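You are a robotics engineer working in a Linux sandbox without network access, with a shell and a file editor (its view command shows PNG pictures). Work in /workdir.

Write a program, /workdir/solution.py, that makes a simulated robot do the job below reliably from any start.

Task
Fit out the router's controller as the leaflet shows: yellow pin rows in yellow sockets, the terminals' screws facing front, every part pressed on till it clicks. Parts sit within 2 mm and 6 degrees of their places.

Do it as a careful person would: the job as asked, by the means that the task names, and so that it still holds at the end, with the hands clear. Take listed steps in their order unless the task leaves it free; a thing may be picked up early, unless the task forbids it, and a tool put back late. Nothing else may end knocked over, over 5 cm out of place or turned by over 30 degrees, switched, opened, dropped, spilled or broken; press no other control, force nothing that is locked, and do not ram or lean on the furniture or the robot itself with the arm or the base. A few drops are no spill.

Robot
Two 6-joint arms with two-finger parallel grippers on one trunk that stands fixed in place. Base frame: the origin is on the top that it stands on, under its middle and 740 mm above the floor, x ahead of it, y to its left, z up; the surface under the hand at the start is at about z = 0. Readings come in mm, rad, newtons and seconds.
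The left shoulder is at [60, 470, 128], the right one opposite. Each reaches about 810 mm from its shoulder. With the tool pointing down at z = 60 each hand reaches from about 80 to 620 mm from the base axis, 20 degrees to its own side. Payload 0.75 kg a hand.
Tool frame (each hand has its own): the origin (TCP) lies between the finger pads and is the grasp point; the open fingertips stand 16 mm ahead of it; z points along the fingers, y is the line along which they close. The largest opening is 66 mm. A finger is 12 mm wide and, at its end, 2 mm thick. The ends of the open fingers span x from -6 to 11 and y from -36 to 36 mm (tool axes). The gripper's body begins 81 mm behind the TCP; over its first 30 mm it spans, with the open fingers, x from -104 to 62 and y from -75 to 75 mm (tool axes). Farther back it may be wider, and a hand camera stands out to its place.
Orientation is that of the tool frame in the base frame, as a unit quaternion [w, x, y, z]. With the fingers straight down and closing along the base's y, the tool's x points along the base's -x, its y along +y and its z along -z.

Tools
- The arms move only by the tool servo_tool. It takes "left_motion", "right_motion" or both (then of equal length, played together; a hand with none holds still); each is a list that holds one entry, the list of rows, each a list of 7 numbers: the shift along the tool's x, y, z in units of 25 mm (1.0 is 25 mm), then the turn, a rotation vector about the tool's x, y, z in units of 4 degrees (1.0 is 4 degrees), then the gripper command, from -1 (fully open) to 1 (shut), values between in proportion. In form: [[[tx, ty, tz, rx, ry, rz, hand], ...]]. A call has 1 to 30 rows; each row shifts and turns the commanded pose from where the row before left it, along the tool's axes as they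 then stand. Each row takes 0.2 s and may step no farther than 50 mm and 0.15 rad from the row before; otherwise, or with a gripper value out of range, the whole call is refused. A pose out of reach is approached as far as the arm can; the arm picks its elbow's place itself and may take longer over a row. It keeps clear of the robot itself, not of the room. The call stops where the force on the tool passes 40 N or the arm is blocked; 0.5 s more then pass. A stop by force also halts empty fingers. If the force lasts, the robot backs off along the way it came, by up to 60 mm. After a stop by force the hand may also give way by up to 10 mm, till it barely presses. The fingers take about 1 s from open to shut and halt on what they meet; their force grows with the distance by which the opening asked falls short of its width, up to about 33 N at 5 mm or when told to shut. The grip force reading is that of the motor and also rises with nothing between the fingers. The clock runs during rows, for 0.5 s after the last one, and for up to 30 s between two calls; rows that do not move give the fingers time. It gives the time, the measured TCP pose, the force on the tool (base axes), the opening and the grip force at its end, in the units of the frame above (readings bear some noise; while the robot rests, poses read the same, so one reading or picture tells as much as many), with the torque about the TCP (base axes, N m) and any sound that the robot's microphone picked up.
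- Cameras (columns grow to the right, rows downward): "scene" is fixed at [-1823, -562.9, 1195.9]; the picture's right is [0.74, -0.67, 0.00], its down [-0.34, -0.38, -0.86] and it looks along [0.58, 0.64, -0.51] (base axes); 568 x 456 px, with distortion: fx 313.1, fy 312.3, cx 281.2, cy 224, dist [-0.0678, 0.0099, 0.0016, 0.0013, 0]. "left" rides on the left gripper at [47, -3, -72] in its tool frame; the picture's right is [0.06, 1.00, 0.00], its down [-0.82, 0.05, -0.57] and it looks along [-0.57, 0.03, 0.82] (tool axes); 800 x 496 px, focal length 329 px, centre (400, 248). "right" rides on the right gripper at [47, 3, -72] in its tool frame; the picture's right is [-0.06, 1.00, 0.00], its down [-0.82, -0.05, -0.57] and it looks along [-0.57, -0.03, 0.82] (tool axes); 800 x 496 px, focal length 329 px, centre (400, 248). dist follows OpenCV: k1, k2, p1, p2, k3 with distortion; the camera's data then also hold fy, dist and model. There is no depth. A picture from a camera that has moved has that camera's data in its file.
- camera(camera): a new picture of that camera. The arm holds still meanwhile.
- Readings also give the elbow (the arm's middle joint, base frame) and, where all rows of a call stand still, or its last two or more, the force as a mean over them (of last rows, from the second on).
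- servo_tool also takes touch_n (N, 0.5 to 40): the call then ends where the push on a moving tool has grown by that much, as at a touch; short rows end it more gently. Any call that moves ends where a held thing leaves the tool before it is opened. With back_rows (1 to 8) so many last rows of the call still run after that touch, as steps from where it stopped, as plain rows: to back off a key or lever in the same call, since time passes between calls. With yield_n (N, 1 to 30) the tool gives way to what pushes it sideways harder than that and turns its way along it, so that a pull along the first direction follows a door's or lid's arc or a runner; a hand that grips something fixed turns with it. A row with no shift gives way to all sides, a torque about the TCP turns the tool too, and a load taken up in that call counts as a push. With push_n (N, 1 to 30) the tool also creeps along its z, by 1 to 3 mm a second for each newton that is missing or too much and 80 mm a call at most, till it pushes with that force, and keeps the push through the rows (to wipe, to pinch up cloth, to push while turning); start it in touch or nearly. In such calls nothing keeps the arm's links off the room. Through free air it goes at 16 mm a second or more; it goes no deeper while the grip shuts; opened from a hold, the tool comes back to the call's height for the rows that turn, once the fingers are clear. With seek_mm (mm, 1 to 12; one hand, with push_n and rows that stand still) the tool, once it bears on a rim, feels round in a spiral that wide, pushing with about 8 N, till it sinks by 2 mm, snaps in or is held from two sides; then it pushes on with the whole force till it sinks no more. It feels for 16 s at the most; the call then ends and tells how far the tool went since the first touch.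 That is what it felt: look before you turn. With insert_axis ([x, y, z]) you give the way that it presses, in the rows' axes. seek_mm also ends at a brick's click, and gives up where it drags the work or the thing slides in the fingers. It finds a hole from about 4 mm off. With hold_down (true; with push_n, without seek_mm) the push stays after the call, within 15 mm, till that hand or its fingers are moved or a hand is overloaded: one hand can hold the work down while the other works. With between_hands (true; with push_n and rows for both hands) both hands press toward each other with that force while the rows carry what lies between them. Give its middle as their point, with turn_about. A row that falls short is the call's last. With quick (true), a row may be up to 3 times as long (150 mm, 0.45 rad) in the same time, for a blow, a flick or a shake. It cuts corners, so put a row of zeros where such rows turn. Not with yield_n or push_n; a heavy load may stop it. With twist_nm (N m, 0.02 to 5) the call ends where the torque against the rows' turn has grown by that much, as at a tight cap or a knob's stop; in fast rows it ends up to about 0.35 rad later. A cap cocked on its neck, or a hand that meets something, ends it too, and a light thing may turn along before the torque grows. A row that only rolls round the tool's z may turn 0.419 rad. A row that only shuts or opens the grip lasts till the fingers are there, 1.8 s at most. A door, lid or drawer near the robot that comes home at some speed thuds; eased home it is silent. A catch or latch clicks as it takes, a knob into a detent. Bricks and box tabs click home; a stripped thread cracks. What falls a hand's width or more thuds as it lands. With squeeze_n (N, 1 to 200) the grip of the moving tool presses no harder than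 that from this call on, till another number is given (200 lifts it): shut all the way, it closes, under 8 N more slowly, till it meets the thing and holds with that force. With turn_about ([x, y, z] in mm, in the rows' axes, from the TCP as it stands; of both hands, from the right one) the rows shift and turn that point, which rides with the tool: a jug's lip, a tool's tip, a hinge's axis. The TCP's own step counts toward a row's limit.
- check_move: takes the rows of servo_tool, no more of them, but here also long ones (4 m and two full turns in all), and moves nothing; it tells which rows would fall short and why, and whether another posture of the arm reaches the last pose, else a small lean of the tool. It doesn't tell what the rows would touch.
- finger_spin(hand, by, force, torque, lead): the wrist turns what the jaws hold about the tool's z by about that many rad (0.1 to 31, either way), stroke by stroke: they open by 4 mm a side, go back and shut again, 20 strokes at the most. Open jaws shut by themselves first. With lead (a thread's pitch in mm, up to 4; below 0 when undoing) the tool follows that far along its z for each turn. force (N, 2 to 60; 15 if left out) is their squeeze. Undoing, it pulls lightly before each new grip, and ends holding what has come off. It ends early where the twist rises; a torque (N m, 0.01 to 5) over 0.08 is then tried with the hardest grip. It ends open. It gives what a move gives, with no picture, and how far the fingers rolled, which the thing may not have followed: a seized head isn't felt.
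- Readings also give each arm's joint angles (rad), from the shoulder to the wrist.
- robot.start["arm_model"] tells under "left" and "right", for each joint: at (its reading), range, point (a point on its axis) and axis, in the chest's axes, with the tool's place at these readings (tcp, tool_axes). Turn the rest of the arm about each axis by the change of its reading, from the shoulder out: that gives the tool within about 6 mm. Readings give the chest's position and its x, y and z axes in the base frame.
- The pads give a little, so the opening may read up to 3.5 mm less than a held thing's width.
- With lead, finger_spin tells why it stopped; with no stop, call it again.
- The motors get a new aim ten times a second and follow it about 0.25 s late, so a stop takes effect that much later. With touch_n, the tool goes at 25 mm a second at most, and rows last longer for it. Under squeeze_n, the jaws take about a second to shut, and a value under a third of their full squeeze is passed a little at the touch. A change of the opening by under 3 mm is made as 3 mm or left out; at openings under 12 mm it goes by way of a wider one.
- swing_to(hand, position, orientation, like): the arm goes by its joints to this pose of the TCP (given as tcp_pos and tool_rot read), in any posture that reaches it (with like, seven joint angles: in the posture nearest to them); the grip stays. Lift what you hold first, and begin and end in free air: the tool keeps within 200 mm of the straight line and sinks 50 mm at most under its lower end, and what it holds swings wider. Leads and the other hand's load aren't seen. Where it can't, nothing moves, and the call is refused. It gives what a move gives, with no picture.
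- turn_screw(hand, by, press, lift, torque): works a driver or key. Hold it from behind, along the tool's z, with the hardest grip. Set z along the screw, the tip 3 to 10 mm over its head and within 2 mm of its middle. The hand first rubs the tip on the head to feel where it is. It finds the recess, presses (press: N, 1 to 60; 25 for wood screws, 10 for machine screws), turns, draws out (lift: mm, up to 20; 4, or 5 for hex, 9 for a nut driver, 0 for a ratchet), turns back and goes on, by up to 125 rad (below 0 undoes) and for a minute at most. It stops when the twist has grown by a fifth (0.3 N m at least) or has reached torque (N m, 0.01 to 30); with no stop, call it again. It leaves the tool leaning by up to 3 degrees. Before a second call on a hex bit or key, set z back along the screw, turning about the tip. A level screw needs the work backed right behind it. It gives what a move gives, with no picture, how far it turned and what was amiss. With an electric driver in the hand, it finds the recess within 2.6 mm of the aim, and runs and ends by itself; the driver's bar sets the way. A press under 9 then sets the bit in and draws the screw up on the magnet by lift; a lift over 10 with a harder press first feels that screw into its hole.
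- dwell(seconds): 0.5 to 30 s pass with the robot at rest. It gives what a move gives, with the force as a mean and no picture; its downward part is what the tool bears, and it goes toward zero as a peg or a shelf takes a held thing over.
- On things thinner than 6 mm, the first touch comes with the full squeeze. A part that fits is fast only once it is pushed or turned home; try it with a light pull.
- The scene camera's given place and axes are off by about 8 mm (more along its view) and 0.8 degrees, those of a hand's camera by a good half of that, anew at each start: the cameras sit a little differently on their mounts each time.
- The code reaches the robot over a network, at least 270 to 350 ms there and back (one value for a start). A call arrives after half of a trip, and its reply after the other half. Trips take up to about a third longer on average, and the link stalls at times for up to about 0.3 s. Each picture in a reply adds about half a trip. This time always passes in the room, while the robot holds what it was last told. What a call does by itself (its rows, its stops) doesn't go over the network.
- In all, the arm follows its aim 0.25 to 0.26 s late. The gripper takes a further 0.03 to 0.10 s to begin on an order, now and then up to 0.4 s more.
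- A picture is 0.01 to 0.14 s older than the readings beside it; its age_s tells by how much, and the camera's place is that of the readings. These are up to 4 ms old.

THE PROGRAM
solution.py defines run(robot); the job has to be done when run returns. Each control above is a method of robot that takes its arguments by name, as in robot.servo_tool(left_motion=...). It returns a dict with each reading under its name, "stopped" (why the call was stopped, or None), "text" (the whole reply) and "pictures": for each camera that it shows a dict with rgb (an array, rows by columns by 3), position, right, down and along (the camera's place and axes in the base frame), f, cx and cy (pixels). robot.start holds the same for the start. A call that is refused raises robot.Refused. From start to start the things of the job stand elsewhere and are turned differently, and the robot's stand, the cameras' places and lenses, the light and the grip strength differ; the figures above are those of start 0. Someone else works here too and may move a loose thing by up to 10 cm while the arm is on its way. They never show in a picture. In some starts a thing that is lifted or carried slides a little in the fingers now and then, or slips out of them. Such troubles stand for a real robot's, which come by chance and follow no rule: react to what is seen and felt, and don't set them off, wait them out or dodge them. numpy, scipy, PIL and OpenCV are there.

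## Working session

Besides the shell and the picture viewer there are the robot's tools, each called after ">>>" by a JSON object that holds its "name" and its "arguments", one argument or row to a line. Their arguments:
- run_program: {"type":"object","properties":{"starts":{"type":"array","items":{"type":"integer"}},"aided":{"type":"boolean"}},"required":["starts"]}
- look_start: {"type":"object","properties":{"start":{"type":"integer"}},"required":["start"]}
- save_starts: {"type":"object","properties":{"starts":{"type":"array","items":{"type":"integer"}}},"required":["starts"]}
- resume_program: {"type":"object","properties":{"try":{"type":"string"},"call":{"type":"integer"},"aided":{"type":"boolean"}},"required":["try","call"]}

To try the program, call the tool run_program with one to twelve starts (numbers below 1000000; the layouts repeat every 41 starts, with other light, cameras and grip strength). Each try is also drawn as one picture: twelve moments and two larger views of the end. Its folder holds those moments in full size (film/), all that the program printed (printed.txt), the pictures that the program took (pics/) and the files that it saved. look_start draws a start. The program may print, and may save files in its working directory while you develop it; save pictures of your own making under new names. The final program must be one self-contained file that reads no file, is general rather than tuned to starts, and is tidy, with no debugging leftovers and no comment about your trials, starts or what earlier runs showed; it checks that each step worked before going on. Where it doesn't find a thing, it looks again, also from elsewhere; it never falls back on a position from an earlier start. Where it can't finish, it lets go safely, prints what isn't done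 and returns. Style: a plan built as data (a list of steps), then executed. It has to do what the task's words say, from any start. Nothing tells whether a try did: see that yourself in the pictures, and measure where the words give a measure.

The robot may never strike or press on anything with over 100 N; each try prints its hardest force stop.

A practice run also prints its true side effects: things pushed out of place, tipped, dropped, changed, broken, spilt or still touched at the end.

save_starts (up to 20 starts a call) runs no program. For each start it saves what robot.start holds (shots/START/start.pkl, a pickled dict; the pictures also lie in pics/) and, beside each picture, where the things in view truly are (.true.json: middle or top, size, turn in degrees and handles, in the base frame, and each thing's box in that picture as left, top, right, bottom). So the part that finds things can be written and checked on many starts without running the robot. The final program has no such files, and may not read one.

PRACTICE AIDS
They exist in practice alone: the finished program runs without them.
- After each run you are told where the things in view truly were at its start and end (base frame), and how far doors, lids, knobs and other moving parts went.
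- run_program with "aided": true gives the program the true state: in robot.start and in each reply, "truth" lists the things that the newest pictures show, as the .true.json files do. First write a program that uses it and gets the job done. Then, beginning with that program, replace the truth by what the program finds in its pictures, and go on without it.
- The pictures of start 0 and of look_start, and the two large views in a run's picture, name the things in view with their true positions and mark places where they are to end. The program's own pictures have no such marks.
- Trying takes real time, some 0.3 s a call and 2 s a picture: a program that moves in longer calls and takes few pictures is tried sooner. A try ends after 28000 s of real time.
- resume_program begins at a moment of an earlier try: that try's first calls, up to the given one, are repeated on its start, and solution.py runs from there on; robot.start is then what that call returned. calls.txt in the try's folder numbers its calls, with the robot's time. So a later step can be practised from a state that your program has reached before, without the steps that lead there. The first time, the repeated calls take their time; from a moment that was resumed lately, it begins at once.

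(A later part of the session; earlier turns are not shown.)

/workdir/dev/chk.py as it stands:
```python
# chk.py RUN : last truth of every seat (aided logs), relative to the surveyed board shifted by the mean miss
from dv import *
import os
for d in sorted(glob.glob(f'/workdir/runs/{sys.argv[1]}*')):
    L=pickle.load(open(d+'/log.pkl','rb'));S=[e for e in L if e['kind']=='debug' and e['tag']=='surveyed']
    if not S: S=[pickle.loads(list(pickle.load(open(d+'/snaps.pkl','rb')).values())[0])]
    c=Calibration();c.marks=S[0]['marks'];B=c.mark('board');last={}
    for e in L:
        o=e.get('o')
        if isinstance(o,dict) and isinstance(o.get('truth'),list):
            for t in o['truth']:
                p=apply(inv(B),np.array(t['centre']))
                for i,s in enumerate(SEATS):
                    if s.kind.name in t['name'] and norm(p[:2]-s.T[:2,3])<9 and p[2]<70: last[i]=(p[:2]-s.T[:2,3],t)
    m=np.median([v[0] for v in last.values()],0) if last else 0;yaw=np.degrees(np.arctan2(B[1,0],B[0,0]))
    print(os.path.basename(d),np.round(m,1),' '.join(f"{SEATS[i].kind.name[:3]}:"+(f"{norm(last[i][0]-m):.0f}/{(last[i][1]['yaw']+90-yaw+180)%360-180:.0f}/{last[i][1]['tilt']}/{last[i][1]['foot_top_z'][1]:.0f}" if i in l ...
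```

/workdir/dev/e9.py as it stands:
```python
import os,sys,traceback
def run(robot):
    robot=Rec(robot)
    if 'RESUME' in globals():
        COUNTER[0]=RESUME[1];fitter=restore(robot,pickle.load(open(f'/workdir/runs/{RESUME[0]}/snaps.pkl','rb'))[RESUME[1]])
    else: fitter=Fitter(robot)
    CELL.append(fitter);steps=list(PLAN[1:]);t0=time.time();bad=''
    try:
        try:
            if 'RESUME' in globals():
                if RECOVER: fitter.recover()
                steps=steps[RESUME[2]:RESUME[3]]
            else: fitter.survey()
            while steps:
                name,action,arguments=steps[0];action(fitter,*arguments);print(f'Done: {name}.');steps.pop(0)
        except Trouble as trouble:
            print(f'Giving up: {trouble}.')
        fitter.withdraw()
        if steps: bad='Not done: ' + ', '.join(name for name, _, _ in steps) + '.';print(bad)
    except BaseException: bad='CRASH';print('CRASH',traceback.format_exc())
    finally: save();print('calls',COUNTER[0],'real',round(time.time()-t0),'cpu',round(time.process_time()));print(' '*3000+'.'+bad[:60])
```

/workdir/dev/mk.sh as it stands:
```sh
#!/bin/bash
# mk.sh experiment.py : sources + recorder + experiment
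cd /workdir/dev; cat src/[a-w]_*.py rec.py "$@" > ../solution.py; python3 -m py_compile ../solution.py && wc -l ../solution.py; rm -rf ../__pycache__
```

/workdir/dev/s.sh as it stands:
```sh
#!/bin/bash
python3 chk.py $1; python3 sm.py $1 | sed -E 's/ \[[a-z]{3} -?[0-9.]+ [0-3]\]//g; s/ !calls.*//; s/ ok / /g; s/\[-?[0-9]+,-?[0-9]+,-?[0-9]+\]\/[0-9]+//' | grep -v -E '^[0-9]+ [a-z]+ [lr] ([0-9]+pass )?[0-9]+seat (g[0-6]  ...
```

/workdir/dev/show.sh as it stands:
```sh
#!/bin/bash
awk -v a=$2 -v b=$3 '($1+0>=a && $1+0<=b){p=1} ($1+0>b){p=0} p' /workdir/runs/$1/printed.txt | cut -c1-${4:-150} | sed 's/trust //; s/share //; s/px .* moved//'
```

```bash
cd /workdir/dev; cat src/i_arm.py; cat src/k_cell.py
```

```text
# ---------------------------------------------------------------- the arms

SAG = np.array([0, 3.3, 2.2, 0, 0, 0]) * 1e-3
STIFFNESS = np.array([145., 225., 280., 53., 70., 36.])
BAND, BAND_PER_LOAD = np.array([1.4, 7.5, 4.5, .9, 1.5, 0]) * 1e-3, np.array([0, 1.4, 0, 0, 0, 0]) * 1e-3
WIGGLE = np.outer([-1, 1, -1, 1, 0], np.radians([0, 0, 0, 0, 0, 1.4]))
SIGNS = {'left': np.array([-1, 1, 1, -1, 1, -1]), 'right': np.ones(6)}
WIDEST = 66.


class Trouble(Exception):
    """A step did not work out."""


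def eased(rows):
    """Shares of a way that takes so many rows at full speed, starting and ending gently."""
    count = int(np.ceil(rows)) + 2
    speed = np.minimum(np.minimum(np.arange(1, count + 1) / 2, np.arange(count, 0, -1) ** 1.5 / 6), 1)
    return np.cumsum(speed) / speed.sum()


class Arm:
    """One arm: its joint readings q, the aim that its motors were given, and the part that it holds.

    Friction keeps a joint still while its aim is within a band, so moves lead by that much and then let up.
    Very small steps are not passed on to the motors, so the last rows of a move also wiggle the wrist a little.
    """

    def __init__(self, robot, side, calibration):
        self.robot, self.side, self.calibration = robot, side, calibration
        self.q = self.opening = self.part = self.hold = self.partner = None
        self.bias, self.band, self.clicks = np.zeros(6), BAND.copy(), 0
        self.read(robot.start)
        self.aim, self.sure, self.width = self.q, False, WIDEST
        self.mount = inv(forward(side, self.q)) @ camera_pose(robot.start['pictures'][side])

    @property
    def tool(self):
        return self.calibration.tool(self.side, self.q)

    @property
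    def grasp(self):
        return Grasp(inv(self.hold), self.opening + 1)

    def bodies(self, q, opening=None):
        """Forearm, hand and load at these readings."""
        _, points, _ = chain(self.side, self.calibration.true_joints(self.side, q))
        hand = [hand_corners(round(opening or max(self.width, self.opening)))]
        if self.part:
            hand.append(apply(self.hold, self.part.kind.hull))
        forearm = beam(points[2], points[3], 42)
        return np.concatenate([[forearm], apply(self.calibration.tool(self.side, q), np.concatenate(hand))])

    def neutral(self, q):
        """The aim at which the motors just bear the arm's weight at these readings."""
        return q - SAG * weight_torques(self.side, q) + self.bias

    def friction(self, loads):
        return self.band + BAND_PER_LOAD * np.abs(loads)

    def read(self, reply):
        """The joint readings are rounded more coarsely than the tool's place, which therefore refines them."""
        q = np.delete(reply[self.side + '_joint angles'], 2) * SIGNS[self.side]
        tool, points, axes = chain(self.side, q)
        J = np.cross(axes, tool[:3, 3] - points)
        self.q = q + J @ np.linalg.solve(J.T @ J + 1e4 * EYE, reply[self.side + '_tcp_pos'] - tool[:3, 3])
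        self.opening = reply[self.side + '_opening']
        self.listen(reply)
        if self.part:
            self.part.T = self.tool @ self.hold

    def listen(self, reply):
        self.clicks += any(word in str(reply.get('heard')) for word in ('snap', 'click'))

    def shoot(self):
        reply = self.robot.camera(camera=self.side)
        picture = reply['pictures'][self.side]
        self.listen(reply)
        self.q = inverse(self.side, camera_pose(picture) @ inv(self.mount))
        return Shot(self.side, self.q, self.opening, picture['rgb'][::-1, ::-1])

    def settle(self):
        """In free air, make the motors' aim known again."""
        self.bias = np.zeros(6)
        aim = self.neutral(self.q)
        T = forward(self.side, aim)
        try:
            self.read(self.robot.swing_to(hand=self.side, position=T[:3, 3].tolist(),
                                          orientation=np.roll(Rotation.from_matrix(T[:3, :3]).as_quat(), 1).tolist(),
                                          like=np.insert(aim * SIGNS[self.side], 2, 0).tolist()))
        except self.robot.Refused:
            return
        self.aim, self.sure = aim, True

    def send(self, aims):
        rows, T = [], forward(self.side, self.aim)
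        for aim in aims:
            goal = forward(self.side, aim)
            mm, deg = gap(T, goal)
            for left in range(int(max(mm / 49, deg / 8.4)) + 1, 0, -1):
                x = unstep(inv(T) @ goal) / left
                rows.append(np.r_[x[:3] / 25, np.degrees(x[3:]) / 4, 1 - 2 * self.width / WIDEST].tolist())
                T = T @ step(x)
        for first in range(0, len(rows), 30):
            try:
                reply = self.robot.servo_tool(**{self.side + '_motion': [rows[first:first + 30]]})
                self.read(reply)
            except self.robot.Refused:
                reply = {'stopped': 'refused'}
            if reply['stopped'] or any('out of reach' in key for key in reply):
                for arm in (self, self.partner):  # a stop resets the aims of both arms
                    arm.aim, arm.sure = arm.neutral(arm.q), False
                raise Trouble(f'the {self.side} arm was held up')
        self.aim = aims[-1]

    def follow(self, way, free=True):
        """Go through joint readings, one for each row; in free air, learn from where the joints come to rest."""
        aims, before, sense = [], self.q, np.zeros(6)
        for q in way:
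            moved = np.abs(q - before) > 5e-4
            sense, before = np.where(moved, np.sign(q - before), sense), np.where(moved, q, before)
            aims.append(self.neutral(q) + sense * self.friction(weight_torques(self.side, q)))
        aims = np.array(aims + aims[-1:] * 2 + [self.neutral(way[-1]) if free else aims[-1]] * 2)
        if free or not self.part or self.part.kind.shape.radius < 30:
            aims[-len(WIGGLE):] += WIGGLE
        self.send(aims)
        DEBUG('follow', None, miss=way[-1] - self.q, sense=sense, free=free, bias=self.bias.copy(), band=self.band.copy(), arm=self.side, q=self.q)
        if free and (not self.sure or np.abs(way[-1] - self.q)[:5].max() > .02):
            self.settle()
        elif free:
            miss = np.clip(way[-1] - self.q, -6e-3, 6e-3)
            self.bias += .35 * miss
            self.band[1:3] = np.clip(self.band + .15 * miss * sense, 0, 2 * BAND)[1:3]

    def sweep(self, goal):
        """Go to these readings with all joints turning evenly."""
        poses = [forward(self.side, q) for q in np.linspace(self.q, goal, 9)]
        mm, deg = 8 * np.max([gap(a, b) for a, b in zip(poses, poses[1:])], 0)
        self.follow([self.q + t * (goal - self.q) for t in eased(max(mm / 44, deg / 7.8))])

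    def slide(self, T, free=True):
        """Bring the tool to a pose in a straight line; slowly if it is to touch something."""
        here = self.tool
        mm, deg = gap(here, T)
        way = [self.calibration.joints(self.side, blend(here, T, t)) for t in eased(max(mm / (12 if free else 3), deg / 6))]
        if any(q is None for q in way):
            raise Trouble(f'the {self.side} arm does not reach')
        self.follow(way, free)

    def press(self, force, point, way=(0, 0, 0)):
        """Push straight down on a point with about this force (N) and let up at once, as a long push drives a part too deep.

        The hand goes a little way meanwhile.
        """
        _, points, axes = chain(self.side, self.q)
        torques = np.cross(axes, point - points) @ -UP / 1000
        q = self.calibration.joints(self.side, shift(*way) @ self.tool)
        if q is None:
            raise Trouble(f'the {self.side} arm does not reach')

        def aim(push):
            lead = np.sign(push) * self.friction(weight_torques(self.side, q) - push * torques) * (np.arange(6) == 1)
            return self.neutral(q) + torques * push / STIFFNESS + lead

        self.send([self.aim + t * (aim(force) - self.aim) for t in (.5, .85, 1, 1)] + [aim(min(force, 2))] * 2)

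    def grip(self, width):
        self.width = float(np.clip(width, 0, WIDEST))
        self.send([self.aim])


# ---------------------------------------------------------------- looking and moving

SURVEY = [(430, 280, 280, 0, 0), (300, 250, 280, 0, 0), (170, 250, 280, 0, -8),
          (220, 300, 260, -150, 0), (260, 170, 250, -80, 0)]  # the left hand's x, y, z, turn and tilt
SEARCH = [np.array([x, y, 0.]) for x in (70, 260, 460) for y in (-380, -190, 0, 190, 380)]
RINGS = np.array([rz(a) @ [radius, 0, 0] for radius, pitch in ((0, 360), (5, 60), (10, 30)) for a in range(0, 360, pitch)])
UPRIGHT = np.cos(np.radians(7))
EDGE_ON = 6.  # a hand's own camera tells little about a part that is thinner than this
ALONG_PADS = np.array([1, 0, 1, 0, 1, 0])  # the ways in which a part can shift and turn between the fingers
ASSEMBLY = Shape(board_pieces() + [(*p[:2], p[2] + 16, p[3], p[4] + 41.2, *p[5:]) for p in cover_pieces()], 2.5)


def along(T, covariance):
    """A covariance given in a frame's own axes, in the outer ones."""
    B = np.kron(np.eye(2), T[:3, :3])
    return B @ covariance @ B.T


class Cell:
    """The robot at its table: gets its hands to places and finds things."""

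    def __init__(self, robot):
        self.scene = Scene()
        self.arms = {side: Arm(robot, side, self.scene.calibration) for side in SHOULDER}
        self.planner = Planner(self.scene, self.arms)
        self.searched = []
        for side, arm in self.arms.items():
            arm.partner = self.arms[OTHER[side]]

    def look(self, arm, masking=True):
        shot = arm.shoot()
        shot.develop(self.scene.greys[arm.side])
        self.scene.place(shot, arm.partner.bodies(arm.partner.q) if masking else NOTHING)
        return shot

    def park(self, arm):
        if gap(arm.tool, home(arm.side))[0] > 25:
            self.travel(arm, home(arm.side), False)

    def travel(self, arm, goal, make_way=True):
        """Take an arm through free air to a tool pose or to joint readings."""
        q = goal if goal.ndim == 1 else self.scene.calibration.joints(arm.side, goal)
        if q is None:
            raise Trouble(f'the {arm.side} arm does not reach')
        if make_way:
            self.park(arm.partner)
        if not arm.sure:
            arm.settle()
        for via in self.planner.route(arm, q):
            arm.sweep(via)

    def overlook(self, arm, rise):
        """One hand's pictures of the table; they also show its camera's colour cast and its place on the hand."""
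        scene, side, shots = self.scene, arm.side, []
        sign = np.sign(SHOULDER[side][1])
        for x, y, z, yaw, tilt in SURVEY:
            self.travel(arm, inverse(side, pose(rz(sign * yaw) @ ry(-tilt) @ DOWN, (x - rise, sign * y, z + rise))))
            shots.append(arm.shoot())
            DEBUG('survey', shots[-1])
        self.park(arm)
        scene.greys[side] = table_grey([shot.rgb for shot in shots])
        for shot in shots:
            shot.develop(scene.greys[side])
        scene.mounts[side] = fit_fingers(np.max([shot.image for shot in shots], 0), arm.mount, arm.opening)[0]
        return shots

    def survey(self):
        """Look the table over with both hands, again from higher up if need be; calibrate the arms and find the parts."""
        scene, shots = self.scene, []
        for rise in (0, 25, 50):
            try:
                for arm in sorted(self.arms.values(), key=lambda arm: -abs(arm.tool[1, 3])):
                    self.travel(arm, shift(z=15) @ home(arm.side), False)
                shots += [shot for arm in self.arms.values() for shot in self.overlook(arm, rise)]
            except Trouble as trouble:
                print(f'Looking again: {trouble}.')
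                continue
            scene.calibrate(shots)
            if scene.fixture('board') is not None:
                break
        else:
            raise Trouble('the board is not in sight')
        scene.find_leaflet(shots)
        for shot in shots:
            scene.notice(shot)
        DEBUG('surveyed', None, scene=scene)

    def find(self, kind):
        """The likeliest loose part of a kind; if none is known, the table is searched, from where one was last missed."""
        missed = [part.centre * [1, 1, 0] for part in self.scene.mistaken if part.kind is kind][-1:]
        for _ in range(2 * len(SEARCH)):
            if self.scene.loose(kind):
                return min(self.scene.loose(kind), key=lambda part: part.failures - part.trust)

            def lines(point):
                return [line for other, place, line in self.searched if other is kind and norm(place - point) < 40]

            point = min(missed + SEARCH, key=lambda point: (len(lines(point)), norm(point - (missed or [[260, 0, 0]])[0])))
            self.searched.append((kind, point, UP))
            try:
                arm, q, line = self.planner.view(point, [250], lines(point))
            except Trouble:
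                continue
            self.searched[-1] = kind, point, line
            arm.width = WIDEST
            self.travel(arm, q)
            shot = self.look(arm)
            self.scene.notice(shot, .25)
            DEBUG('search', shot, scene=self.scene)
        raise Trouble(f'no {kind.name} is to be found')

    def observe(self, part, lines):
        """Bring a hand to where it has a good view of a part, from a direction that is not among these yet."""
        arm, q, line = self.planner.view(part.centre, [235 if part.kind.name == 'cover' else 150], lines, part)
        lines.append(line)
        arm.width = WIDEST
        self.travel(arm, q)
        return arm

    def examine(self, part):
        """Look closely at a part, from other sides if need be, till its pose is certain."""
        scene, kind, lines, keyed = self.scene, part.kind, [], 'terminal' in part.kind.name
        part.trust = part.facing = 0.
        for _ in range(4):
            shot = self.look(self.observe(part, lines))
            seen = scene.locate(kind, shot, part.centre, part.T, 4)
            DEBUG('examine', shot, kind=kind, seen=seen, before=part.T)
            if seen.trust > max(part.trust - .1, .4):
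                if keyed and gap(seen.T @ pose(rz(180)), part.T)[1] < 20:
                    seen.T = seen.T @ pose(rz(180))
                part.facing *= gap(seen.T, part.T)[1] < 20
                part.update(seen)
                if keyed:
                    part.face(shot)
                    DEBUG('facing', None, facing=part.facing)
            if part.trust > .62 and (part.facing > 1 or not keyed):
                break
            if part.trust == 0 and seen.trust < .1 * len(lines):
                break
        if part.trust == 0:
            scene.parts.remove(part)
            scene.mistaken.append(part)
        for neighbour in scene.loose():
            if neighbour is not part and norm(neighbour.centre - part.centre) < 75 and neighbour.distance > 200:
                seen = scene.locate(neighbour.kind, shot, neighbour.centre, neighbour.T)
                if seen.trust > .45:
                    neighbour.update(seen)
        scene.notice(shot, .42)
        if part not in scene.parts:
            raise Trouble(f'the {kind.name} is not where it was')
        if part.T[2, 2] > UPRIGHT:
            part.T = nudge(part.T, np.r_[0, 0, 0, lean(part.T)], part.centre)

    def refind(self, arm, shot, covariance, others, swings=True):
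        """A sighting of a held part that may have slid, or swung about the line between the fingertips."""
        seen = self.scene.follow(arm.part, shot, covariance, 5, others)
        if seen.trust < .4 and swings:
            turns = [rot(np.radians(a) * arm.tool[:3, 1]) for a in range(-90, 91, 6)]
            swung = self.scene.follow(arm.part, shot, covariance, 14, others, turns)
            seen = swung if swung.trust > seen.trust + .15 else seen
        return seen

    def inspect(self, arm, shot=None, others=NOTHING, fresh=False):
        """Measure how a freshly taken part sits in the fingers; later, change that only if it has clearly slid or swung."""
        part, shot = arm.part, shot or self.look(arm, masking=False)
        part.T, points = shot.tool @ arm.hold, part.kind.hull.reshape(-1, 3)
        turn = np.array([1, 1.5, 1]) * (.4 if part.T[2, 2] > UPRIGHT else 1)
        firm = along(shot.tool, spread([.6, .4, .6], turn) if fresh else spread(.03, .1))
        seen = Sighting(part.kind, shot, part.T, firm, None, others, 4)
        loose = along(shot.tool, spread([1, .4, 1], [1, 5, 1])) + spread([0, 0, 2], 0)
        slid = self.refind(arm, shot, loose, others, arm.opening > EDGE_ON)
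        moved = norm(shot.pixels(apply(slid.T, points)) - shot.pixels(apply(seen.T, points))).max()
        if moved > 2 and slid.score > seen.score + .12 * abs(seen.score):
            seen, fresh = slid, True
        DEBUG('inspect', shot, kind=part.kind, seen=seen, before=part.T, px=moved)
        if seen.trust < .15 and (fresh or seen.match < .5) and arm.opening > EDGE_ON:
            raise Trouble(f'the {part.kind.name} is not in the hand as expected')
        if fresh:
            part.T, arm.hold = seen.T, inv(shot.tool) @ seen.T

    def sight_board(self, shot, part, board):
        """Fit the board to a picture that shows a part at it: its pose, and the bodies on it that may hide the part."""
        scene = self.scene
        rest = [other for other in scene.parts if other is not part]
        covers = [other for other in rest if other.seat and other.kind.name == 'cover']
        hulls = np.concatenate([other.hull for other in scene.parts if other not in covers])
        shape, fits = ASSEMBLY if covers else BOARD, []
        for aside in RINGS @ shot.camera[:3, :3].T:
            fits.append(shot.fit(shape, board, spread(3, 1), (10, 7, 5, 3, 2, 2), hulls, shift(*aside) @ board))
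            if fits[-1][2] > .55:
                break
        DEBUG('board', shot, T=max(fits, key=lambda found: found[2])[0], before=board, edges=max(found[2] for found in fits), covered=bool(covers))
        board, _, edges = max(fits, key=lambda found: found[2])
        if edges < .35:
            raise Trouble('the board is not clearly seen')
        fixed = board @ inv(scene.fixture('board'))
        alike = [apply(fixed, other.hull) for other in rest if set(other.kind.colours) & set(part.kind.colours)]
        shot.plain[scene.board_mask(shot, part.kind, board) | shot.covered(np.concatenate([NOTHING] + alike), 3)] = .08
        return board, np.concatenate([apply(board, BOARD_HULL)] + [apply(fixed, other.hull) for other in rest if other.seat])

    def post(self, arm):
        """Bring the other hand to where it sees the held part and the board from the side; None if it can't get there."""
        try:
            watcher, q, _ = self.planner.view(arm.part.centre - 8 * UP, (190, 230, 270, 320), [], arm.part, arm)
            watcher.width = WIDEST
            self.travel(watcher, q, False)
        except Trouble:
            return None
        return watcher

    def witness(self, watcher, arm, board):
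        """Put a hold right by what the other hand sees, mainly along the holding hand's own line of sight."""
        part, shot = arm.part, self.look(watcher, masking=False)
        hand = apply(arm.tool, np.concatenate([finger_outline(arm.opening + 1), HAND_BODY]))
        self.scene.place(shot, hand)
        there, others = self.sight_board(shot, part, self.scene.fixture('board'))
        across = there @ inv(board)
        self.scene.place(shot, apply(across, hand))
        part.T = across @ part.T
        covariance = spread([.4 if arm.opening > EDGE_ON else 1.5, .3, 2], [1, 4, 1])
        seen = self.refind(arm, shot, along(arm.tool @ pose(ry(-28)), covariance), others, arm.opening < EDGE_ON)
        DEBUG('witness', shot, kind=part.kind, seen=seen, before=part.T)
        if seen.trust > (.25 if arm.opening < EDGE_ON else .4):
            change = unstep(inv(across @ arm.tool) @ seen.T @ inv(arm.hold))
            arm.hold = step(change * (ALONG_PADS if arm.opening < EDGE_ON else 1)) @ arm.hold
        part.T = arm.tool @ arm.hold

    def gauge(self, arm, option, board, watcher):
        """The board's pose as an arm has to take it, and how far the held part's lower corners are from their places."""
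        part = arm.part
        part.T = arm.tool @ arm.hold
        if part.kind.name != 'cover' or not watcher:
            shot = self.look(arm)
            board, others = self.sight_board(shot, part, board)
            if arm.opening > EDGE_ON or not watcher:
                self.inspect(arm, shot, others)
        if watcher:
            self.witness(watcher, arm, board)
        miss = apply(inv(board @ option.seat.T) @ part.T, part.kind.foot) - apply(option.twin, part.kind.foot)
        DEBUG('gauge', None, miss=miss.mean(0), worst=norm(miss[:, :2]).max(), tilt=np.ptp(miss[:, 2]))
        return board, miss

    def check(self, arm, part):
        """How far a part in its socket is above its place, and its slope along its x and y; None if it isn't seen there."""
        scene, shot, middle = self.scene, self.look(arm), part.kind.shape.middle
        part.T = scene.goal(part.socket)
        try:
            board, others = self.sight_board(shot, part, scene.fixture('board'))
        except Trouble:
            return None
        ideal = part.T = board @ part.socket.seat.T @ part.socket.twin
        seen = scene.follow(part, shot, spread([.25, .25, 3], [4, 4, 1]), 4, others)
        DEBUG('check', shot, kind=part.kind, seen=seen, before=part.T)
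        part.T, stands = scene.goal(part.socket), inv(ideal) @ seen.T
        moved = apply(stands, middle) - middle
        return np.r_[moved[2], stands[2, :2]] if seen.trust > .3 and norm(moved[:2]) < 2.5 else None
```

```bash
cd /workdir/dev; ./mk.sh e9.py
```

```text
2344 ../solution.py
```

>>> {"name": "run_program", "arguments": {
  "starts": [23,21],
  "aided": true
}}

```text
start 23: the program ran to its end; ended at 2276 s after 937 calls; force stops 0; side effects: none; picture: runs/036_start23/film.png
truly, at the start (base frame, mm): stepper driver middle [414.0, -104.0, 11.0], turned -122.0 degrees; stepper driver middle [329.0, -13.0, 20.0], turned -152.0 degrees; stepper driver middle [444.0, 274.0, 11.0], turned -32.0 degrees; processor module middle [137.0, 221.0, 8.0], turned 99.0 degrees; relay middle [409.0, -49.0, 8.0], turned 9.0 degrees; motor terminal middle [368.0, 215.0, 21.0], turned -88.0 degrees; motor terminal middle [333.0, 222.0, 21.0], turned -82.0 degrees; motor terminal middle [365.0, 131.0, 21.0], turned -120.0 degrees; power terminal middle [268.0, 123.0, 16.0], turned 89.0 degrees; cover middle [332.0, -331.0, 8.0], turned 13.0 degrees; fan middle [240.0, -221.0, 14.0], turned -84.0 degrees; speed knob middle [368.0, -214.0, 9.0], turned 121.0 degrees; controller leaflet middle [602.0, -97.0, 133.0], turned -93.0 degrees
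truly, at the end (base frame, mm): processor module middle [312.0, -41.0, 20.0], turned -90.0 degrees; relay middle [312.0, 16.0, 24.0], turned 91.0 degrees; fuse middle [312.0, -92.0, 21.0], turned -88.0 degrees; motor terminal middle [267.0, 18.0, 22.0], turned -89.0 degrees; motor terminal middle [267.0, -26.0, 22.0], turned -90.0 degrees; motor terminal middle [267.0, -70.0, 22.0], turned -89.0 degrees; power terminal middle [267.0, -116.0, 22.0], turned -90.0 degrees; cover middle [333.0, -50.0, 50.0], turned -90.0 degrees; fan middle [333.0, -50.0, 59.0], turned -89.0 degrees; speed knob middle [312.0, -124.0, 55.0], turned 103.0 degrees; rest button middle [275.0, -608.0, 21.0], turned -90.0 degrees; stop pin middle [330.0, -608.0, 26.0], turned -90.0 degrees; heel post middle [385.0, -630.0, 31.0], turned -90.0 degrees; rest button middle [275.0, -660.0, 21.0], turned -90.0 degrees; stop pin middle [330.0, -660.0, 26.0], turned -90.0 degrees; heel post middle [385.0, -690.0, 31.0], turned -90.0 degrees
                                                                                                                                                                                                                                                                                                                                                                                                                                                                                                                                                                                                                                                                                                                                                                                                                                                                                                                                                                                                                                                                                                                                                                                                                                                                                                                                                                                                                             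                                                                                                                                                                                                                                                                                                                                                                                                                                                                                                                                                                                                                                                                                                                                                                                                                                                                                                                                                                                                                                                                                                                                                                     .

start 21: the program ran to its end; ended at 1459 s after 634 calls; force stops 0; side effects: none; picture: runs/036_start21/film.png
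truly, at the start (base frame, mm): stepper driver middle [308.0, 157.0, 11.0], turned 74.0 degrees; stepper driver middle [390.0, 89.0, 11.0], turned -176.0 degrees; processor module middle [493.0, 360.0, 8.0], turned -140.0 degrees; motor terminal middle [287.0, 250.0, 16.0], turned 134.0 degrees; motor terminal middle [332.0, 287.0, 21.0], turned -82.0 degrees; cover middle [88.0, -154.0, 8.0], turned 23.0 degrees; fan middle [273.0, -248.0, 14.0], turned 11.0 degrees; heel post middle [335.0, -530.0, 31.0], turned -90.0 degrees; heel post middle [335.0, -590.0, 31.0], turned -90.0 degrees; clamping leaflet middle [534.0, -810.0, 133.0], turned -90.0 degrees
truly, at the end (base frame, mm): motor terminal middle [217.0, 30.0, 22.0], turned -90.0 degrees; power terminal middle [217.0, -16.0, 22.0], turned -90.0 degrees; cover middle [283.0, 50.0, 50.0], turned -90.0 degrees; fan middle [283.0, 50.0, 59.0], turned -90.0 degrees; speed knob middle [262.0, -24.0, 55.0], turned -177.0 degrees; stop pin middle [280.0, -508.0, 26.0], turned -90.0 degrees; rest button middle [225.0, -508.0, 21.0], turned -90.0 degrees; heel post middle [335.0, -530.0, 31.0], turned -90.0 degrees; stop pin middle [280.0, -560.0, 26.0], turned -90.0 degrees; rest button middle [225.0, -560.0, 21.0], turned -90.0 degrees; heel post middle [335.0, -590.0, 31.0], turned -90.0 degrees; stop pin middle [280.0, -612.0, 26.0], turned -90.0 degrees; rest button middle [225.0, -612.0, 21.0], turned -90.0 degrees
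                                                                                                                                                                                                                                                                                                                                                                                                                                                                                                                                                                                                                                                                                                                                                                                                                                                                                                                                                                                                                                                                                                                                                                                                                                                                                                                                                                                                                                                                                                                                                                                                                                                                                                                                                                                                                                                                                                                                                                                                                                                                                                                                                                                                                                                                                                                                                                                                                                                                                                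                                                                                                  .
```

```bash
cd /workdir/dev; ./s.sh 036; grep -n -E "Backing|slipped|While" ../runs/036_start23/printed.txt | head -50;  grep -n -E "Backing|slipped|While" ../runs/036_start21/printed.txt | head -50
```

```text
036_start21 [4.2 0.9] dri:0/1/2/34 dri:0/1/1/34 dri:0/0/0/34 mod:0/1/0/28 rel:1/-180/1/36 fus:0/-178/0/31 mot:0/0/0/33 mot:0/1/0/33 mot:0/0/0/33 pow:0/0/0/33 cov:0/0/0/57 fan:0/0/1/74 kno:0/-87/0/64
036_start23 [ 3.1 -0.1] dri:0/0/1/34 dri:0/1/0/34 dri:0/1/1/34 mod:1/0/1/28 rel:0/-179/1/36 fus:1/2/1/31 mot:0/1/0/33 mot:0/0/0/33 mot:0/1/0/33 pow:0/0/0/33 cov:0/0/0/57 fan:0/1/1/74 kno:0/-167/0/64
== 036_start21;28 fuse l 37put;44 driver l !left arm was held up.;231 relay l 239pass 254seat !relay is not in hand as expected. !While backing off, relay is not in hand as expected. 258seat !relay is not in hand as expected. !While backing off, relay is not in hand as expected. 263put;270 relay r 278seat !relay is not in hand as expected. !While backing off, relay is not in hand as expected. 283seat !relay is not in hand as expected. !While backing off, relay is not in hand as expected. 287put
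== 036_start23;28 driver l !left arm was held up. !The driver has slipped out of fingers.;41 driver r !right arm was held up. !The driver has slipped out of fingers.;56 driver r !grip on driver is not right.;67 driver r !grip on driver is not right.;77 driver r !grip on driver is not right.;89 driver r !right arm was held up. !The driver has slipped out of fingers.;101 driver r !grip on driver is not right.;112 driver l !left arm was held up. !The driver has slipped out of fingers.;132 driver r !right arm was held up. !The driver has slipped out of fingers.;144 driver r !right arm was held up. !The driver has slipped out of fingers. !driver is not where it was.;213 driver r 222pass 238seat g4 F16  ? ?;267 driver r !right arm was held up. !The driver has slipped out of fingers.;280 driver r !right arm was held up. !The driver has slipped out of fingers.;293 driver r !right arm was held up. !The driver has slipped out of fingers.;308 driver r !right arm was held up. !The driver has slipped out of fingers.;325 driver r !right arm was held up. !The driver has slipped out of fingers.;340 driver r !right arm was held up. !The driver has slipped out of fingers.;352 driver l !left arm was held up. !The driver has slipped out of fingers.;366 driver r !driver is not as expected.;376 driver r !right arm was held up. !The driver has slipped out of fingers.;388 driver l !left arm was held up. !The driver has slipped out of fingers.;404 driver r !right arm was held up. !The driver has slipped out of fingers.;418 driver r 429seat g3 F16  [dri 0.3 4];532 fuse l !fuse is not as expected. !fuse is not where it was. ? ? !fuse is not where it was. ? ? !fuse is not where it was. ? ? !fuse is not where it was. ? ? ? ? ? ? ? ? ? ? ? ? !fuse is not where it was. ? ? ? ? ? ?;624 fuse l !fuse is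 not in hand as expected. !While backing off, fuse is not in hand as expected. 638pass 654seat g4 F19 ;
7:Backing off: the left arm was held up.
8:The driver has slipped out of the fingers.
14:Backing off: the right arm was held up.
15:The driver has slipped out of the fingers.
21:Backing off: the grip on the driver is not right.
27:Backing off: the grip on the driver is not right.
33:Backing off: the grip on the driver is not right.
39:Backing off: the right arm was held up.
40:The driver has slipped out of the fingers.
46:Backing off: the grip on the driver is not right.
52:Backing off: the left arm was held up.
53:The driver has slipped out of the fingers.
60:Backing off: the right arm was held up.
61:The driver has slipped out of the fingers.
67:Backing off: the right arm was held up.
68:The driver has slipped out of the fingers.
70:Backing off: the driver is not where it was.
151:Backing off: the right arm was held up.
152:The driver has slipped out of the fingers.
158:Backing off: the right arm was held up.
159:The driver has slipped out of the fingers.
165:Backing off: the right arm was held up.
166:The driver has slipped out of the fingers.
172:Backing off: the right arm was held up.
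173:The driver has slipped out of the fingers.
179:Backing off: the right arm was held up.
180:The driver has slipped out of the fingers.
187:Backing off: the right arm was held up.
188:The driver has slipped out of the fingers.
194:Backing off: the left arm was held up.
195:The driver has slipped out of the fingers.
200:Backing off: the driver is not as expected.
206:Backing off: the right arm was held up.
207:The driver has slipped out of the fingers.
213:Backing off: the left arm was held up.
214:The driver has slipped out of the fingers.
220:Backing off: the right arm was held up.
221:The driver has slipped out of the fingers.
309:Backing off: the fuse is not as expected.
311:Backing off: the fuse is not where it was.
316:Backing off: the fuse is not where it was.
321:Backing off: the fuse is not where it was.
325:Backing off: the fuse is not where it was.
339:Backing off: the fuse is not where it was.
352:Backing off: the fuse is not in the hand as expected.
354:While backing off, the fuse is not in the hand as expected.
13:Backing off: the left arm was held up.
161:Backing off: the relay is not in the hand as expected.
163:While backing off, the relay is not in the hand as expected.
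167:Backing off: the relay is not in the hand as expected.
169:While backing off, the relay is not in the hand as expected.
180:Backing off: the relay is not in the hand as expected.
182:While backing off, the relay is not in the hand as expected.
186:Backing off: the relay is not in the hand as expected.
188:While backing off, the relay is not in the hand as expected.
```

```bash
cd /workdir/dev; ./show.sh 036_start23 26 170 200 | head -80
```

```text
26 surveyed board [313.92 -49.87  -0.  ] dri[441,275,13]0.75 rel[405,-46,11]0.91 mot[369,215,21]0.73 mot[363,130,22]0.77 mot[331,222,21]0.72 dri[325,-12,21]0.84 mod[135,222,12]0.96 dri[412,-104,10]0.7
28 examine driver 0.92 1.00 moved [2.0, -1.8, 0.6, -3.9, -1.0, -0.1]
28 PICK driver side left cost 1.44 at [327.0, -14.0, 21.0] tilt 88.88 width 20.3 opening 34.3 lean 1.61
31 close_in driver 0.89 1.00 moved [0.6, -0.5, 0.6, 1.0, -2.0, 0.3]
33 close_in driver 0.87 1.00 moved [0.2, -0.3, -0.7, -0.2, 0.1, 0.1]
35 gripped opening 19.7 width 20.3 miss [0.7, 0.02, -0.45]
Backing off: the left arm was held up.
The driver has slipped out of the fingers.
41 examine driver 0.89 1.00 moved [0.0, 1.1, 3.6, -0.1, -0.1, 0.0]
41 PICK driver side right cost 1.08 at [326.0, -12.0, 22.0] tilt 90.94 width 20.3 opening 34.3 lean 1.0
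46 close_in driver 0.81 1.00 moved [-2.1, 2.1, -0.6, -1.0, -2.0, -0.2]
48 close_in driver 0.90 1.00 moved [-0.0, -0.1, -0.0, 0.6, 0.3, -0.1]
50 gripped opening 19.7 width 20.3 miss [0.32, -0.32, -0.98]
Backing off: the right arm was held up.
The driver has slipped out of the fingers.
56 examine driver 0.88 1.00 moved [-0.7, -0.0, 4.1, 4.9, 1.7, 0.6]
56 PICK driver side right cost 1.09 at [329.0, -13.0, 22.0] tilt 87.4 width 20.3 opening 34.3 lean 2.72
59 close_in driver 0.93 1.00 moved [0.3, 1.5, -0.2, 0.1, -0.0, 0.3]
61 close_in driver 0.92 1.00 moved [0.1, 0.2, 0.1, -0.2, 0.2, 0.0]
63 gripped opening 25.2 width 20.3 miss [0.71, 0.31, -0.38]
Backing off: the grip on the driver is not right.
67 examine driver 0.93 1.00 moved [-0.1, 0.6, -1.3, 1.2, -1.8, -0.3]
67 PICK driver side right cost 2.4 at [327.0, -14.0, 21.0] tilt 87.13 width 20.3 opening 34.3 lean 32.98
69 close_in driver 0.84 1.00 moved [0.7, 0.0, -1.5, -1.3, -1.4, -0.0]
71 close_in driver 0.84 1.00 moved [0.1, -0.5, -0.4, -0.0, 0.3, -0.1]
73 gripped opening 24.0 width 20.3 miss [1.03, 0.18, 0.32]
Backing off: the grip on the driver is not right.
77 examine driver 0.84 1.00 moved [-1.8, 1.5, -1.4, -0.2, 1.2, 1.3]
77 PICK driver side right cost 2.8 at [326.0, -14.0, 21.0] tilt 85.79 width 20.3 opening 34.3 lean 4.24
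80 close_in driver 0.92 1.00 moved [-1.0, 1.6, -1.7, -2.0, 0.7, 0.9]
82 close_in driver 0.91 1.00 moved [-0.1, 0.2, -0.2, -0.0, -0.8, -0.1]
85 gripped opening 25.4 width 20.3 miss [-0.18, -1.21, 0.29]
Backing off: the grip on the driver is not right.
89 examine driver 0.88 1.00 moved [-0.2, 0.2, -1.9, -0.3, -1.2, 0.1]
89 PICK driver side right cost 3.04 at [328.0, -14.0, 21.0] tilt 86.64 width 20.3 opening 34.3 lean 4.81
91 close_in driver 0.68 1.00 moved [-0.5, 0.1, -0.9, -0.3, 0.7, -0.2]
93 close_in driver 0.93 1.00 moved [0.4, 1.2, -0.4, -0.0, 0.1, 0.1]
95 gripped opening 19.7 width 20.3 miss [0.99, 0.11, 0.34]
Backing off: the right arm was held up.
The driver has slipped out of the fingers.
101 examine driver 0.78 1.00 moved [-1.0, 3.2, -2.9, 2.6, -1.1, -2.4]
101 PICK driver side right cost 4.25 at [326.0, -11.0, 15.0] tilt 85.01 width 20.3 opening 34.3 lean 35.34
103 close_in driver 0.79 1.00 moved [-0.8, -0.6, -5.8, -1.7, -4.2, 0.6]
105 close_in driver 0.73 1.00 moved [0.1, -0.2, -1.5, -0.1, -0.3, 0.1]
108 gripped opening 23.5 width 20.3 miss [0.24, -1.02, 0.69]
Backing off: the grip on the driver is not right.
112 examine driver 0.84 1.00 moved [-0.6, -0.1, 0.5, 0.5, -0.6, 1.3]
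112 PICK driver side left cost 1.73 at [327.0, -15.0, 22.0] tilt 80.32 width 20.3 opening 34.3 lean 20.69
116 close_in driver 0.95 1.00 moved [2.1, -0.3, -0.3, 0.3, -1.2, -0.6]
118 close_in driver 0.95 1.00 moved [0.2, -0.3, -0.1, 0.3, -0.3, 0.1]
121 gripped opening 19.7 width 20.3 miss [0.67, 0.99, -0.31]
Backing off: the left arm was held up.
The driver has slipped out of the fingers.
127 examine driver 0.13 1.00 moved [-24.2, 4.7, 0.5, -6.8, 4.2, -59.1]
132 examine driver 0.86 1.00 moved [-0.1, -0.6, 2.2, -15.8, -8.7, 0.7]
132 PICK driver side right cost 2.02 at [326.0, -12.0, 20.0] tilt 99.61 width 20.3 opening 34.3 lean 21.01
134 close_in driver 0.95 1.00 moved [-1.2, 0.3, -1.1, 0.2, -0.2, 0.4]
136 close_in driver 0.90 1.00 moved [0.0, 0.3, -0.1, 1.1, -0.4, 0.5]
138 gripped opening 19.7 width 20.3 miss [-0.08, -0.72, 0.47]
Backing off: the right arm was held up.
The driver has slipped out of the fingers.
144 examine driver 0.84 1.00 moved [-0.3, 1.2, 3.6, 20.2, 9.2, -1.0]
144 PICK driver side right cost 1.66 at [328.0, -14.0, 22.0] tilt 78.33 width 20.3 opening 34.3 lean 18.63
146 close_in driver 0.88 1.00 moved [0.4, 0.7, -2.1, 1.0, -2.0, -0.1]
148 close_in driver 0.90 1.00 moved [-0.1, 0.2, -0.1, -0.2, -0.0, 0.0]
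150 gripped opening 19.7 width 20.3 miss [0.89, -0.34, -0.4]
Backing off: the right arm was held up.
The driver has slipped out of the fingers.
156 examine driver 0.04 1.00 moved [-28.4, 5.5, 2.7, 5.4, -2.5, 29.2]
Backing off: the driver is not where it was.
160 examine driver 0.88 1.00 moved [-0.1, 0.1, 0.4, -12.2, 4.2, -1.6]
160 PICK driver side left cost 0.58 at [441.0, 275.0, 14.0] tilt 178.15 width 20.3 opening 34.3 lean 1.85
162 close_in driver 0.84 1.00 moved [-0.0, -0.1, -0.5, 0.2, 3.0, -0.2]
164 close_in driver 0.84 1.00 moved [-0.3, 0.1, 0.2, -0.0, -0.1, 0.2]
166 gripped opening 19.7 width 20.3 miss [0.67, -0.56, 0.59]
168 inspect driver 0.88 0.92  [0.2, 0.0, 0.2, -0.2, -0.8, 0.0]
168 PASS driver side right cost 0.3 width 11.1 opening 25.1
170 inspect driver 0.61 0.92  [0.0, 0.0, 0.0, -0.0, -0.0, 0.0]
```

```bash
cd /workdir/dev; cat ov.py | head -60; cat rec.py; cat tr.py
```

```text
# ov.py run sel... : overlays of debug entries. sel = call number or tag[:name]
from dv import *
def entries(run):
    L=load(run);d=glob.glob(f'/workdir/runs/{run}*')[0];S=[e for e in L if e['kind']=='debug' and e['tag']=='surveyed']
    if not S:
        c=pickle.loads(next(iter(pickle.load(open(d+'/snaps.pkl','rb')).values())));S=[c['scene']]
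    F=sorted((f for f in glob.glob(d+'/pics/*.png') if '/000_' not in f),key=lambda f:int(f.split('/')[-1].split('_')[0]));C=[e['call'] for e in L if e['kind']=='camera']
    return L,dict(zip(C,F[-len(C):])),(S[0] if S else None)
def shot_of(d,e,S):
    f=d[e['call']];s=Shot(e['side'],e['q'],e['opening'],cv2.imread(f)[::-1,::-1,::-1]);s.develop(S['greys'][e['side']]);s.tool=e['tool'];s.camera=e['camera'];s.bodies=e['bodies']
    if s.bodies is not None: s.hidden=s.covered(s.bodies,1).astype(np.uint8)
    return s
if __name__=='__main__':
    L,d,S=entries(sys.argv[1]);mode=sys.argv[2];ims=[];D=[e for e in L if e['kind']=='debug' and 'camera' in e]
    for sel in sys.argv[3:]:
        t,*n=sel.split(':');E=[e for e in D if (str(e['call'])==t or e['tag']==t) and (not n or n[0] in e.get('name','board'))]
        for call in sorted({e['call'] for e in E}):
            es=[e for e in E if e['call']==call];s=shot_of(d,es[0],S);items=[(KINDS[e['name']].shape if 'name' in e else ASSEMBLY if e.get('covered') else BOARD,e['T']) for e in es if 'T' in e];txt=f"{call} {es[0]['tag']} {es[0].get('trust',0):.2f}"
            if mode[0]=='c':
                items=items[::-1];txt=f"{call} {es[-1]['tag']} {es[-1].get('trust',0):.2f}";n=int(mode[1:] or 260);p=project(apply(inv(s.camera)@items[0][1],items[0][0].points));r=np.ptp(p,axis=0).max()/2+18
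                ims.append(cv2.resize(draw(s.image,items,s.camera,n/2/r,crop=r,blockers=Solids(s.bodies),txt=txt),(n,n),interpolation=cv2.INTER_AREA))
            elif not items: ims.append(cv2.resize(bgr(s.image,.8),None,fx=float(mode),fy=float(mode)))
            else: ims.append(draw(s.image,items,s.camera,float(mode),blockers=Solids(s.bodies),crop=False,txt=txt))
    out('o',ims,min(len(ims),1560//int(mode[1:] or 260) if mode[0]=='c' else max(1,int(2/float(mode)))))

# ---- dev recorder
import pickle, time
LOG=[];COUNTER=[0]
class Rec:
    def __init__(s,robot): s.r=robot; s.start=robot.start; s.Refused=robot.Refused; LOG.append(dict(kind='start',o={k:v for k,v in robot.start.items() if k!='pictures'}))
    def __getattr__(s,n):
        f=getattr(s.r,n)
        def g(**k):
            if CELL: SNAPS[COUNTER[0]]=snapshot(CELL[0])
            t=time.time(); o=f(**k); COUNTER[0]+=1
            LOG.append(dict(kind=n,args=k,o={a:b for a,b in o.items() if a!='pictures'},real=time.time()-t,call=COUNTER[0],cpu=time.process_time())); return o
        return g
def note(**k): LOG.append(dict(kind='note',**k))
def save(): pickle.dump(LOG,open('log.pkl','wb'));pickle.dump(SNAPS,open('snaps.pkl','wb'))
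CELL=[];SNAPS={}
def snapshot(c):
    sc=c.scene
    return pickle.dumps(dict(terms=sc.calibration.terms,marks=sc.calibration.marks,scene={k:v for k,v in vars(sc).items() if k not in('calibration','parts','mistaken')},
        parts=[{**vars(p),'kind':p.kind.name,'seat':SEATS.index(p.seat) if p.seat else None,'socket':(SEATS.index(p.socket.seat),p.socket.twin) if p.socket else None} for p in sc.parts],
        arms={s:{**{k:v for k,v in vars(a).items() if k not in('robot','calibration','partner')},'part':sc.parts.index(a.part) if a.part in sc.parts else None} for s,a in c.arms.items()}))
def restore(robot,blob):
    d=pickle.loads(blob);c=Fitter.__new__(Fitter);c.searched=[];sc=c.scene=Scene();sc.calibration.terms=d['terms'];sc.calibration.marks=d['marks'];vars(sc).update(d['scene']);c.arms={}
    for v in d['parts']:
        p=Part.__new__(Part);vars(p).update(v);p.kind=KINDS[v['kind']];p.seat=None if v['seat'] is None else SEATS[v['seat']];sc.parts.append(p);p.tamps=v.get('tamps',0);p.socket=None
        k=v.get('socket') or (p.seat and (v['seat'],inv(sc.fixture('board')@p.seat.T)@p.T))
        if k: p.socket=Option(0,0,Grasp(EYE,0),0);p.socket.seat,p.socket.twin=SEATS[k[0]],k[1]
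    for s,v in d['arms'].items():
        a=c.arms[s]=Arm.__new__(Arm);vars(a).update(v);a.robot=robot;a.calibration=sc.calibration;a.part=None if v['part'] is None else sc.parts[v['part']]
    for s,a in c.arms.items(): a.partner=c.arms[OTHER[s]]
    c.planner=Planner(sc,c.arms);return c
def f6(T): return np.r_[T[:3,3],np.degrees(rotvec(T))].round(1).tolist()
def DEBUG(tag,shot,**k):
    e=dict(kind='debug',tag=tag,call=COUNTER[0]);txt=''
    if shot is not None: e.update(side=shot.side,q=shot.q,opening=shot.opening,tool=shot.tool,camera=shot.camera,bodies=shot.bodies)
    for a,b in k.items():
        if a=='seen': e.update(T=b.T,trust=b.trust);txt+=f' trust {b.trust:.2f} share {b.share:.2f}'
        elif a=='kind': e['name']=b.name;txt+=' '+b.name
        elif a=='scene':
            e.update(mounts=b.mounts,greys=b.greys,terms={s:x.copy() for s,x in b.calibration.terms.items()},marks={s:x.copy() for s,x in b.calibration.marks.items()},leaflet=b.leaflet,parts=[(p.kind.name,p.T,p.trust) for p in b.parts])
            txt+=f" board {b.calibration.marks['board'].round(2)} "+' '.join(f'{p.kind.name[:3]}{p.centre.round().astype(int).tolist()}{p.trust:.2f}' for p in b.parts).replace(', ',',')
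        else:
            e[a]=b
            if a not in('before','T','covariance'): txt+=f' {a} {np.round(b,2).tolist() if isinstance(b,(float,np.ndarray,np.floating)) else b}'
    if 'before' in e:
        F=shot.tool if tag in('inspect','close_in') else np.eye(4);m=KINDS[e['name']].shape.middle if 'name' in e else np.zeros(3);x=offset(e['T'],e['before'],m)
        txt+=f" moved {np.r_[x[:3]@F[:3,:3],np.degrees(x[3:]@F[:3,:3])].round(1).tolist()}"
    LOG.append(e)
    if tag not in('survey','follow'): print(COUNTER[0],tag+txt,flush=True)
# tr.py run name from to : truth and forces
from dv import *
L=load(sys.argv[1]);name=sys.argv[2];a,b=map(int,sys.argv[3:5]);last=None
for e in L:
    if 'call' in e and isinstance(e.get('o'),dict) and a<=e['call']<=b:
        o=e['o']
        if e['kind']=='camera':
            t=[(t['centre'],t['yaw'],t['tilt']) for t in o.get('truth',[]) if name in t['name']] if isinstance(o.get('truth'),list) else o.get('truth');print(e['call'],'truth',str(t).replace('.0','').replace(' ',''))
        elif e['kind']=='servo_tool':
            s='left' if 'left_motion' in e['args'] else 'right';print(e['call'],s[0],len(e['args'][s+'_motion'][0]),o[s+'_tcp_pos'],'F',o[s+'_force'],'op',o[s+'_opening'],o[s+'_grip_force'],o.get('heard',''),(o['stopped'] or '')[:90])
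```

```bash
cd /workdir/dev; export OMP_NUM_THREADS=1 OPENBLAS_NUM_THREADS=1; python3 tr.py 036_start23 driver 26 66 | cut -c1-260; python3 ov.py 036_start23 c390 28 31 33 41 46 48 56 61
```

```text
26 r 17 [281.7, -389.0, 270.5] F [3.7, 0.3, 2.1] op 66.0 0.0  
27 r 18 [303.6, -27.0, 72.6] F [2.2, 2.8, 0.6] op 66.0 0.1  
28 truth [([414,-104,11],-122,180),([329,-13,20],-152,90),([444,274,11],-32,180)]
29 r 18 [288.1, -393.8, 270.0] F [0.0, 0.3, -0.5] op 66.0 0.1  
30 l 20 [330.8, -25.7, 70.9] F [3.4, -5.3, 0.3] op 34.1 0.0  
31 truth [([414,-104,11],-122,180),([329,-13,20],-152,90),([444,274,11],-32,180)]
32 l 9 [331.3, -22.5, 47.1] F [6.3, -11.5, 0.9] op 34.1 0.0  
33 truth [([414,-104,11],-122,180),([329,-13,20],-152,90),([444,274,11],-32,180)]
34 l 8 [330.1, -21.3, 33.5] F [5.7, -9.1, 2.1] op 34.1 0.0  
35 l 1 [329.7, -22.0, 33.6] F [6.2, -8.9, 1.1] op 19.7 29.2  
36 l 10 [329.8, -21.3, 66.9] F [6.5, -12.1, 2.0] op 0.0 23.3  stopped in row 6 (left hand): the held thing left the tool; the commanded pose is now the 
37 l 1 [329.7, -21.2, 66.7] F [6.1, -11.5, 2.2] op 0.0 23.1  
38 l 1 [329.7, -21.2, 66.6] F [2.0, -1.6, -0.2] op 10.1 0.1  
40 l 8 [315.9, 3.2, 65.4] F [-4.3, 8.1, -4.0] op 66.0 0.0  
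41 truth [([414,-104,11],-122,180),([329,-13,19],122,92),([444,274,11],-32,180)]
42 l 9 [309.7, 64.6, 149.5] F [0.9, -0.5, -0.9] op 66.0 0.0  
43 l 16 [284.8, 386.2, 269.5] F [5.1, -2.4, 5.4] op 66.0 0.1  
45 r 19 [329.0, -14.5, 69.9] F [0.3, -1.1, -1.5] op 34.1 0.2  
46 truth [([414,-104,11],-122,180),([329,-13,19],122,92)]
47 r 8 [331.7, -15.7, 47.9] F [-1.3, -4.1, -1.7] op 34.1 0.2  
48 truth [([414,-104,11],-122,180),([329,-13,19],122,92)]
49 r 8 [330.9, -15.3, 34.2] F [-3.1, -6.3, -1.8] op 34.1 0.1  
50 r 1 [331.0, -15.3, 34.3] F [-4.0, -6.2, -0.2] op 19.7 29.1  
51 r 10 [332.2, -15.0, 70.3] F [5.7, 10.5, 2.6] op 0.0 23.1  stopped in row 6 (right hand): the held thing left the tool; the commanded pose is now the
52 r 1 [332.2, -15.1, 70.2] F [0.6, 3.4, 1.0] op 0.0 22.6  
53 r 1 [333.4, -15.4, 70.2] F [-2.6, -5.1, -1.1] op 10.1 0.1  
55 r 10 [309.3, 11.4, 66.2] F [6.7, 15.3, 1.7] op 65.5 0.0  
56 truth [([414,-104,11],-122,180),([329,-14,20],-73,87)]
57 r 20 [279.9, -389.7, 270.8] F [-0.3, 1.5, -0.7] op 34.6 0.0  
58 r 22 [329.8, -12.1, 69.8] F [1.1, 0.5, -0.8] op 34.6 0.0  
59 truth [([414,-104,11],-122,180),([329,-14,20],-73,87)]
60 r 8 [328.9, -10.0, 48.9] F [6.0, 10.5, 2.0] op 34.6 0.0  
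61 truth [([414,-104,11],-122,180),([329,-14,20],-73,87)]
62 r 8 [327.9, -11.3, 32.7] F [-3.1, -6.3, -1.9] op 34.6 0.1  
63 r 1 [326.1, -11.6, 32.7] F [-0.7, -2.1, -0.2] op 25.2 28.9  
64 r 1 [326.6, -10.8, 32.8] F [1.3, 4.0, 0.3] op 35.3 0.0  
65 r 10 [326.7, -13.8, 70.6] F [-6.6, -9.5, -3.7] op 35.3 0.0  
66 r 8 [332.1, -40.0, 73.0] F [-3.8, -5.3, -3.4] op 66.0 0.1  
```

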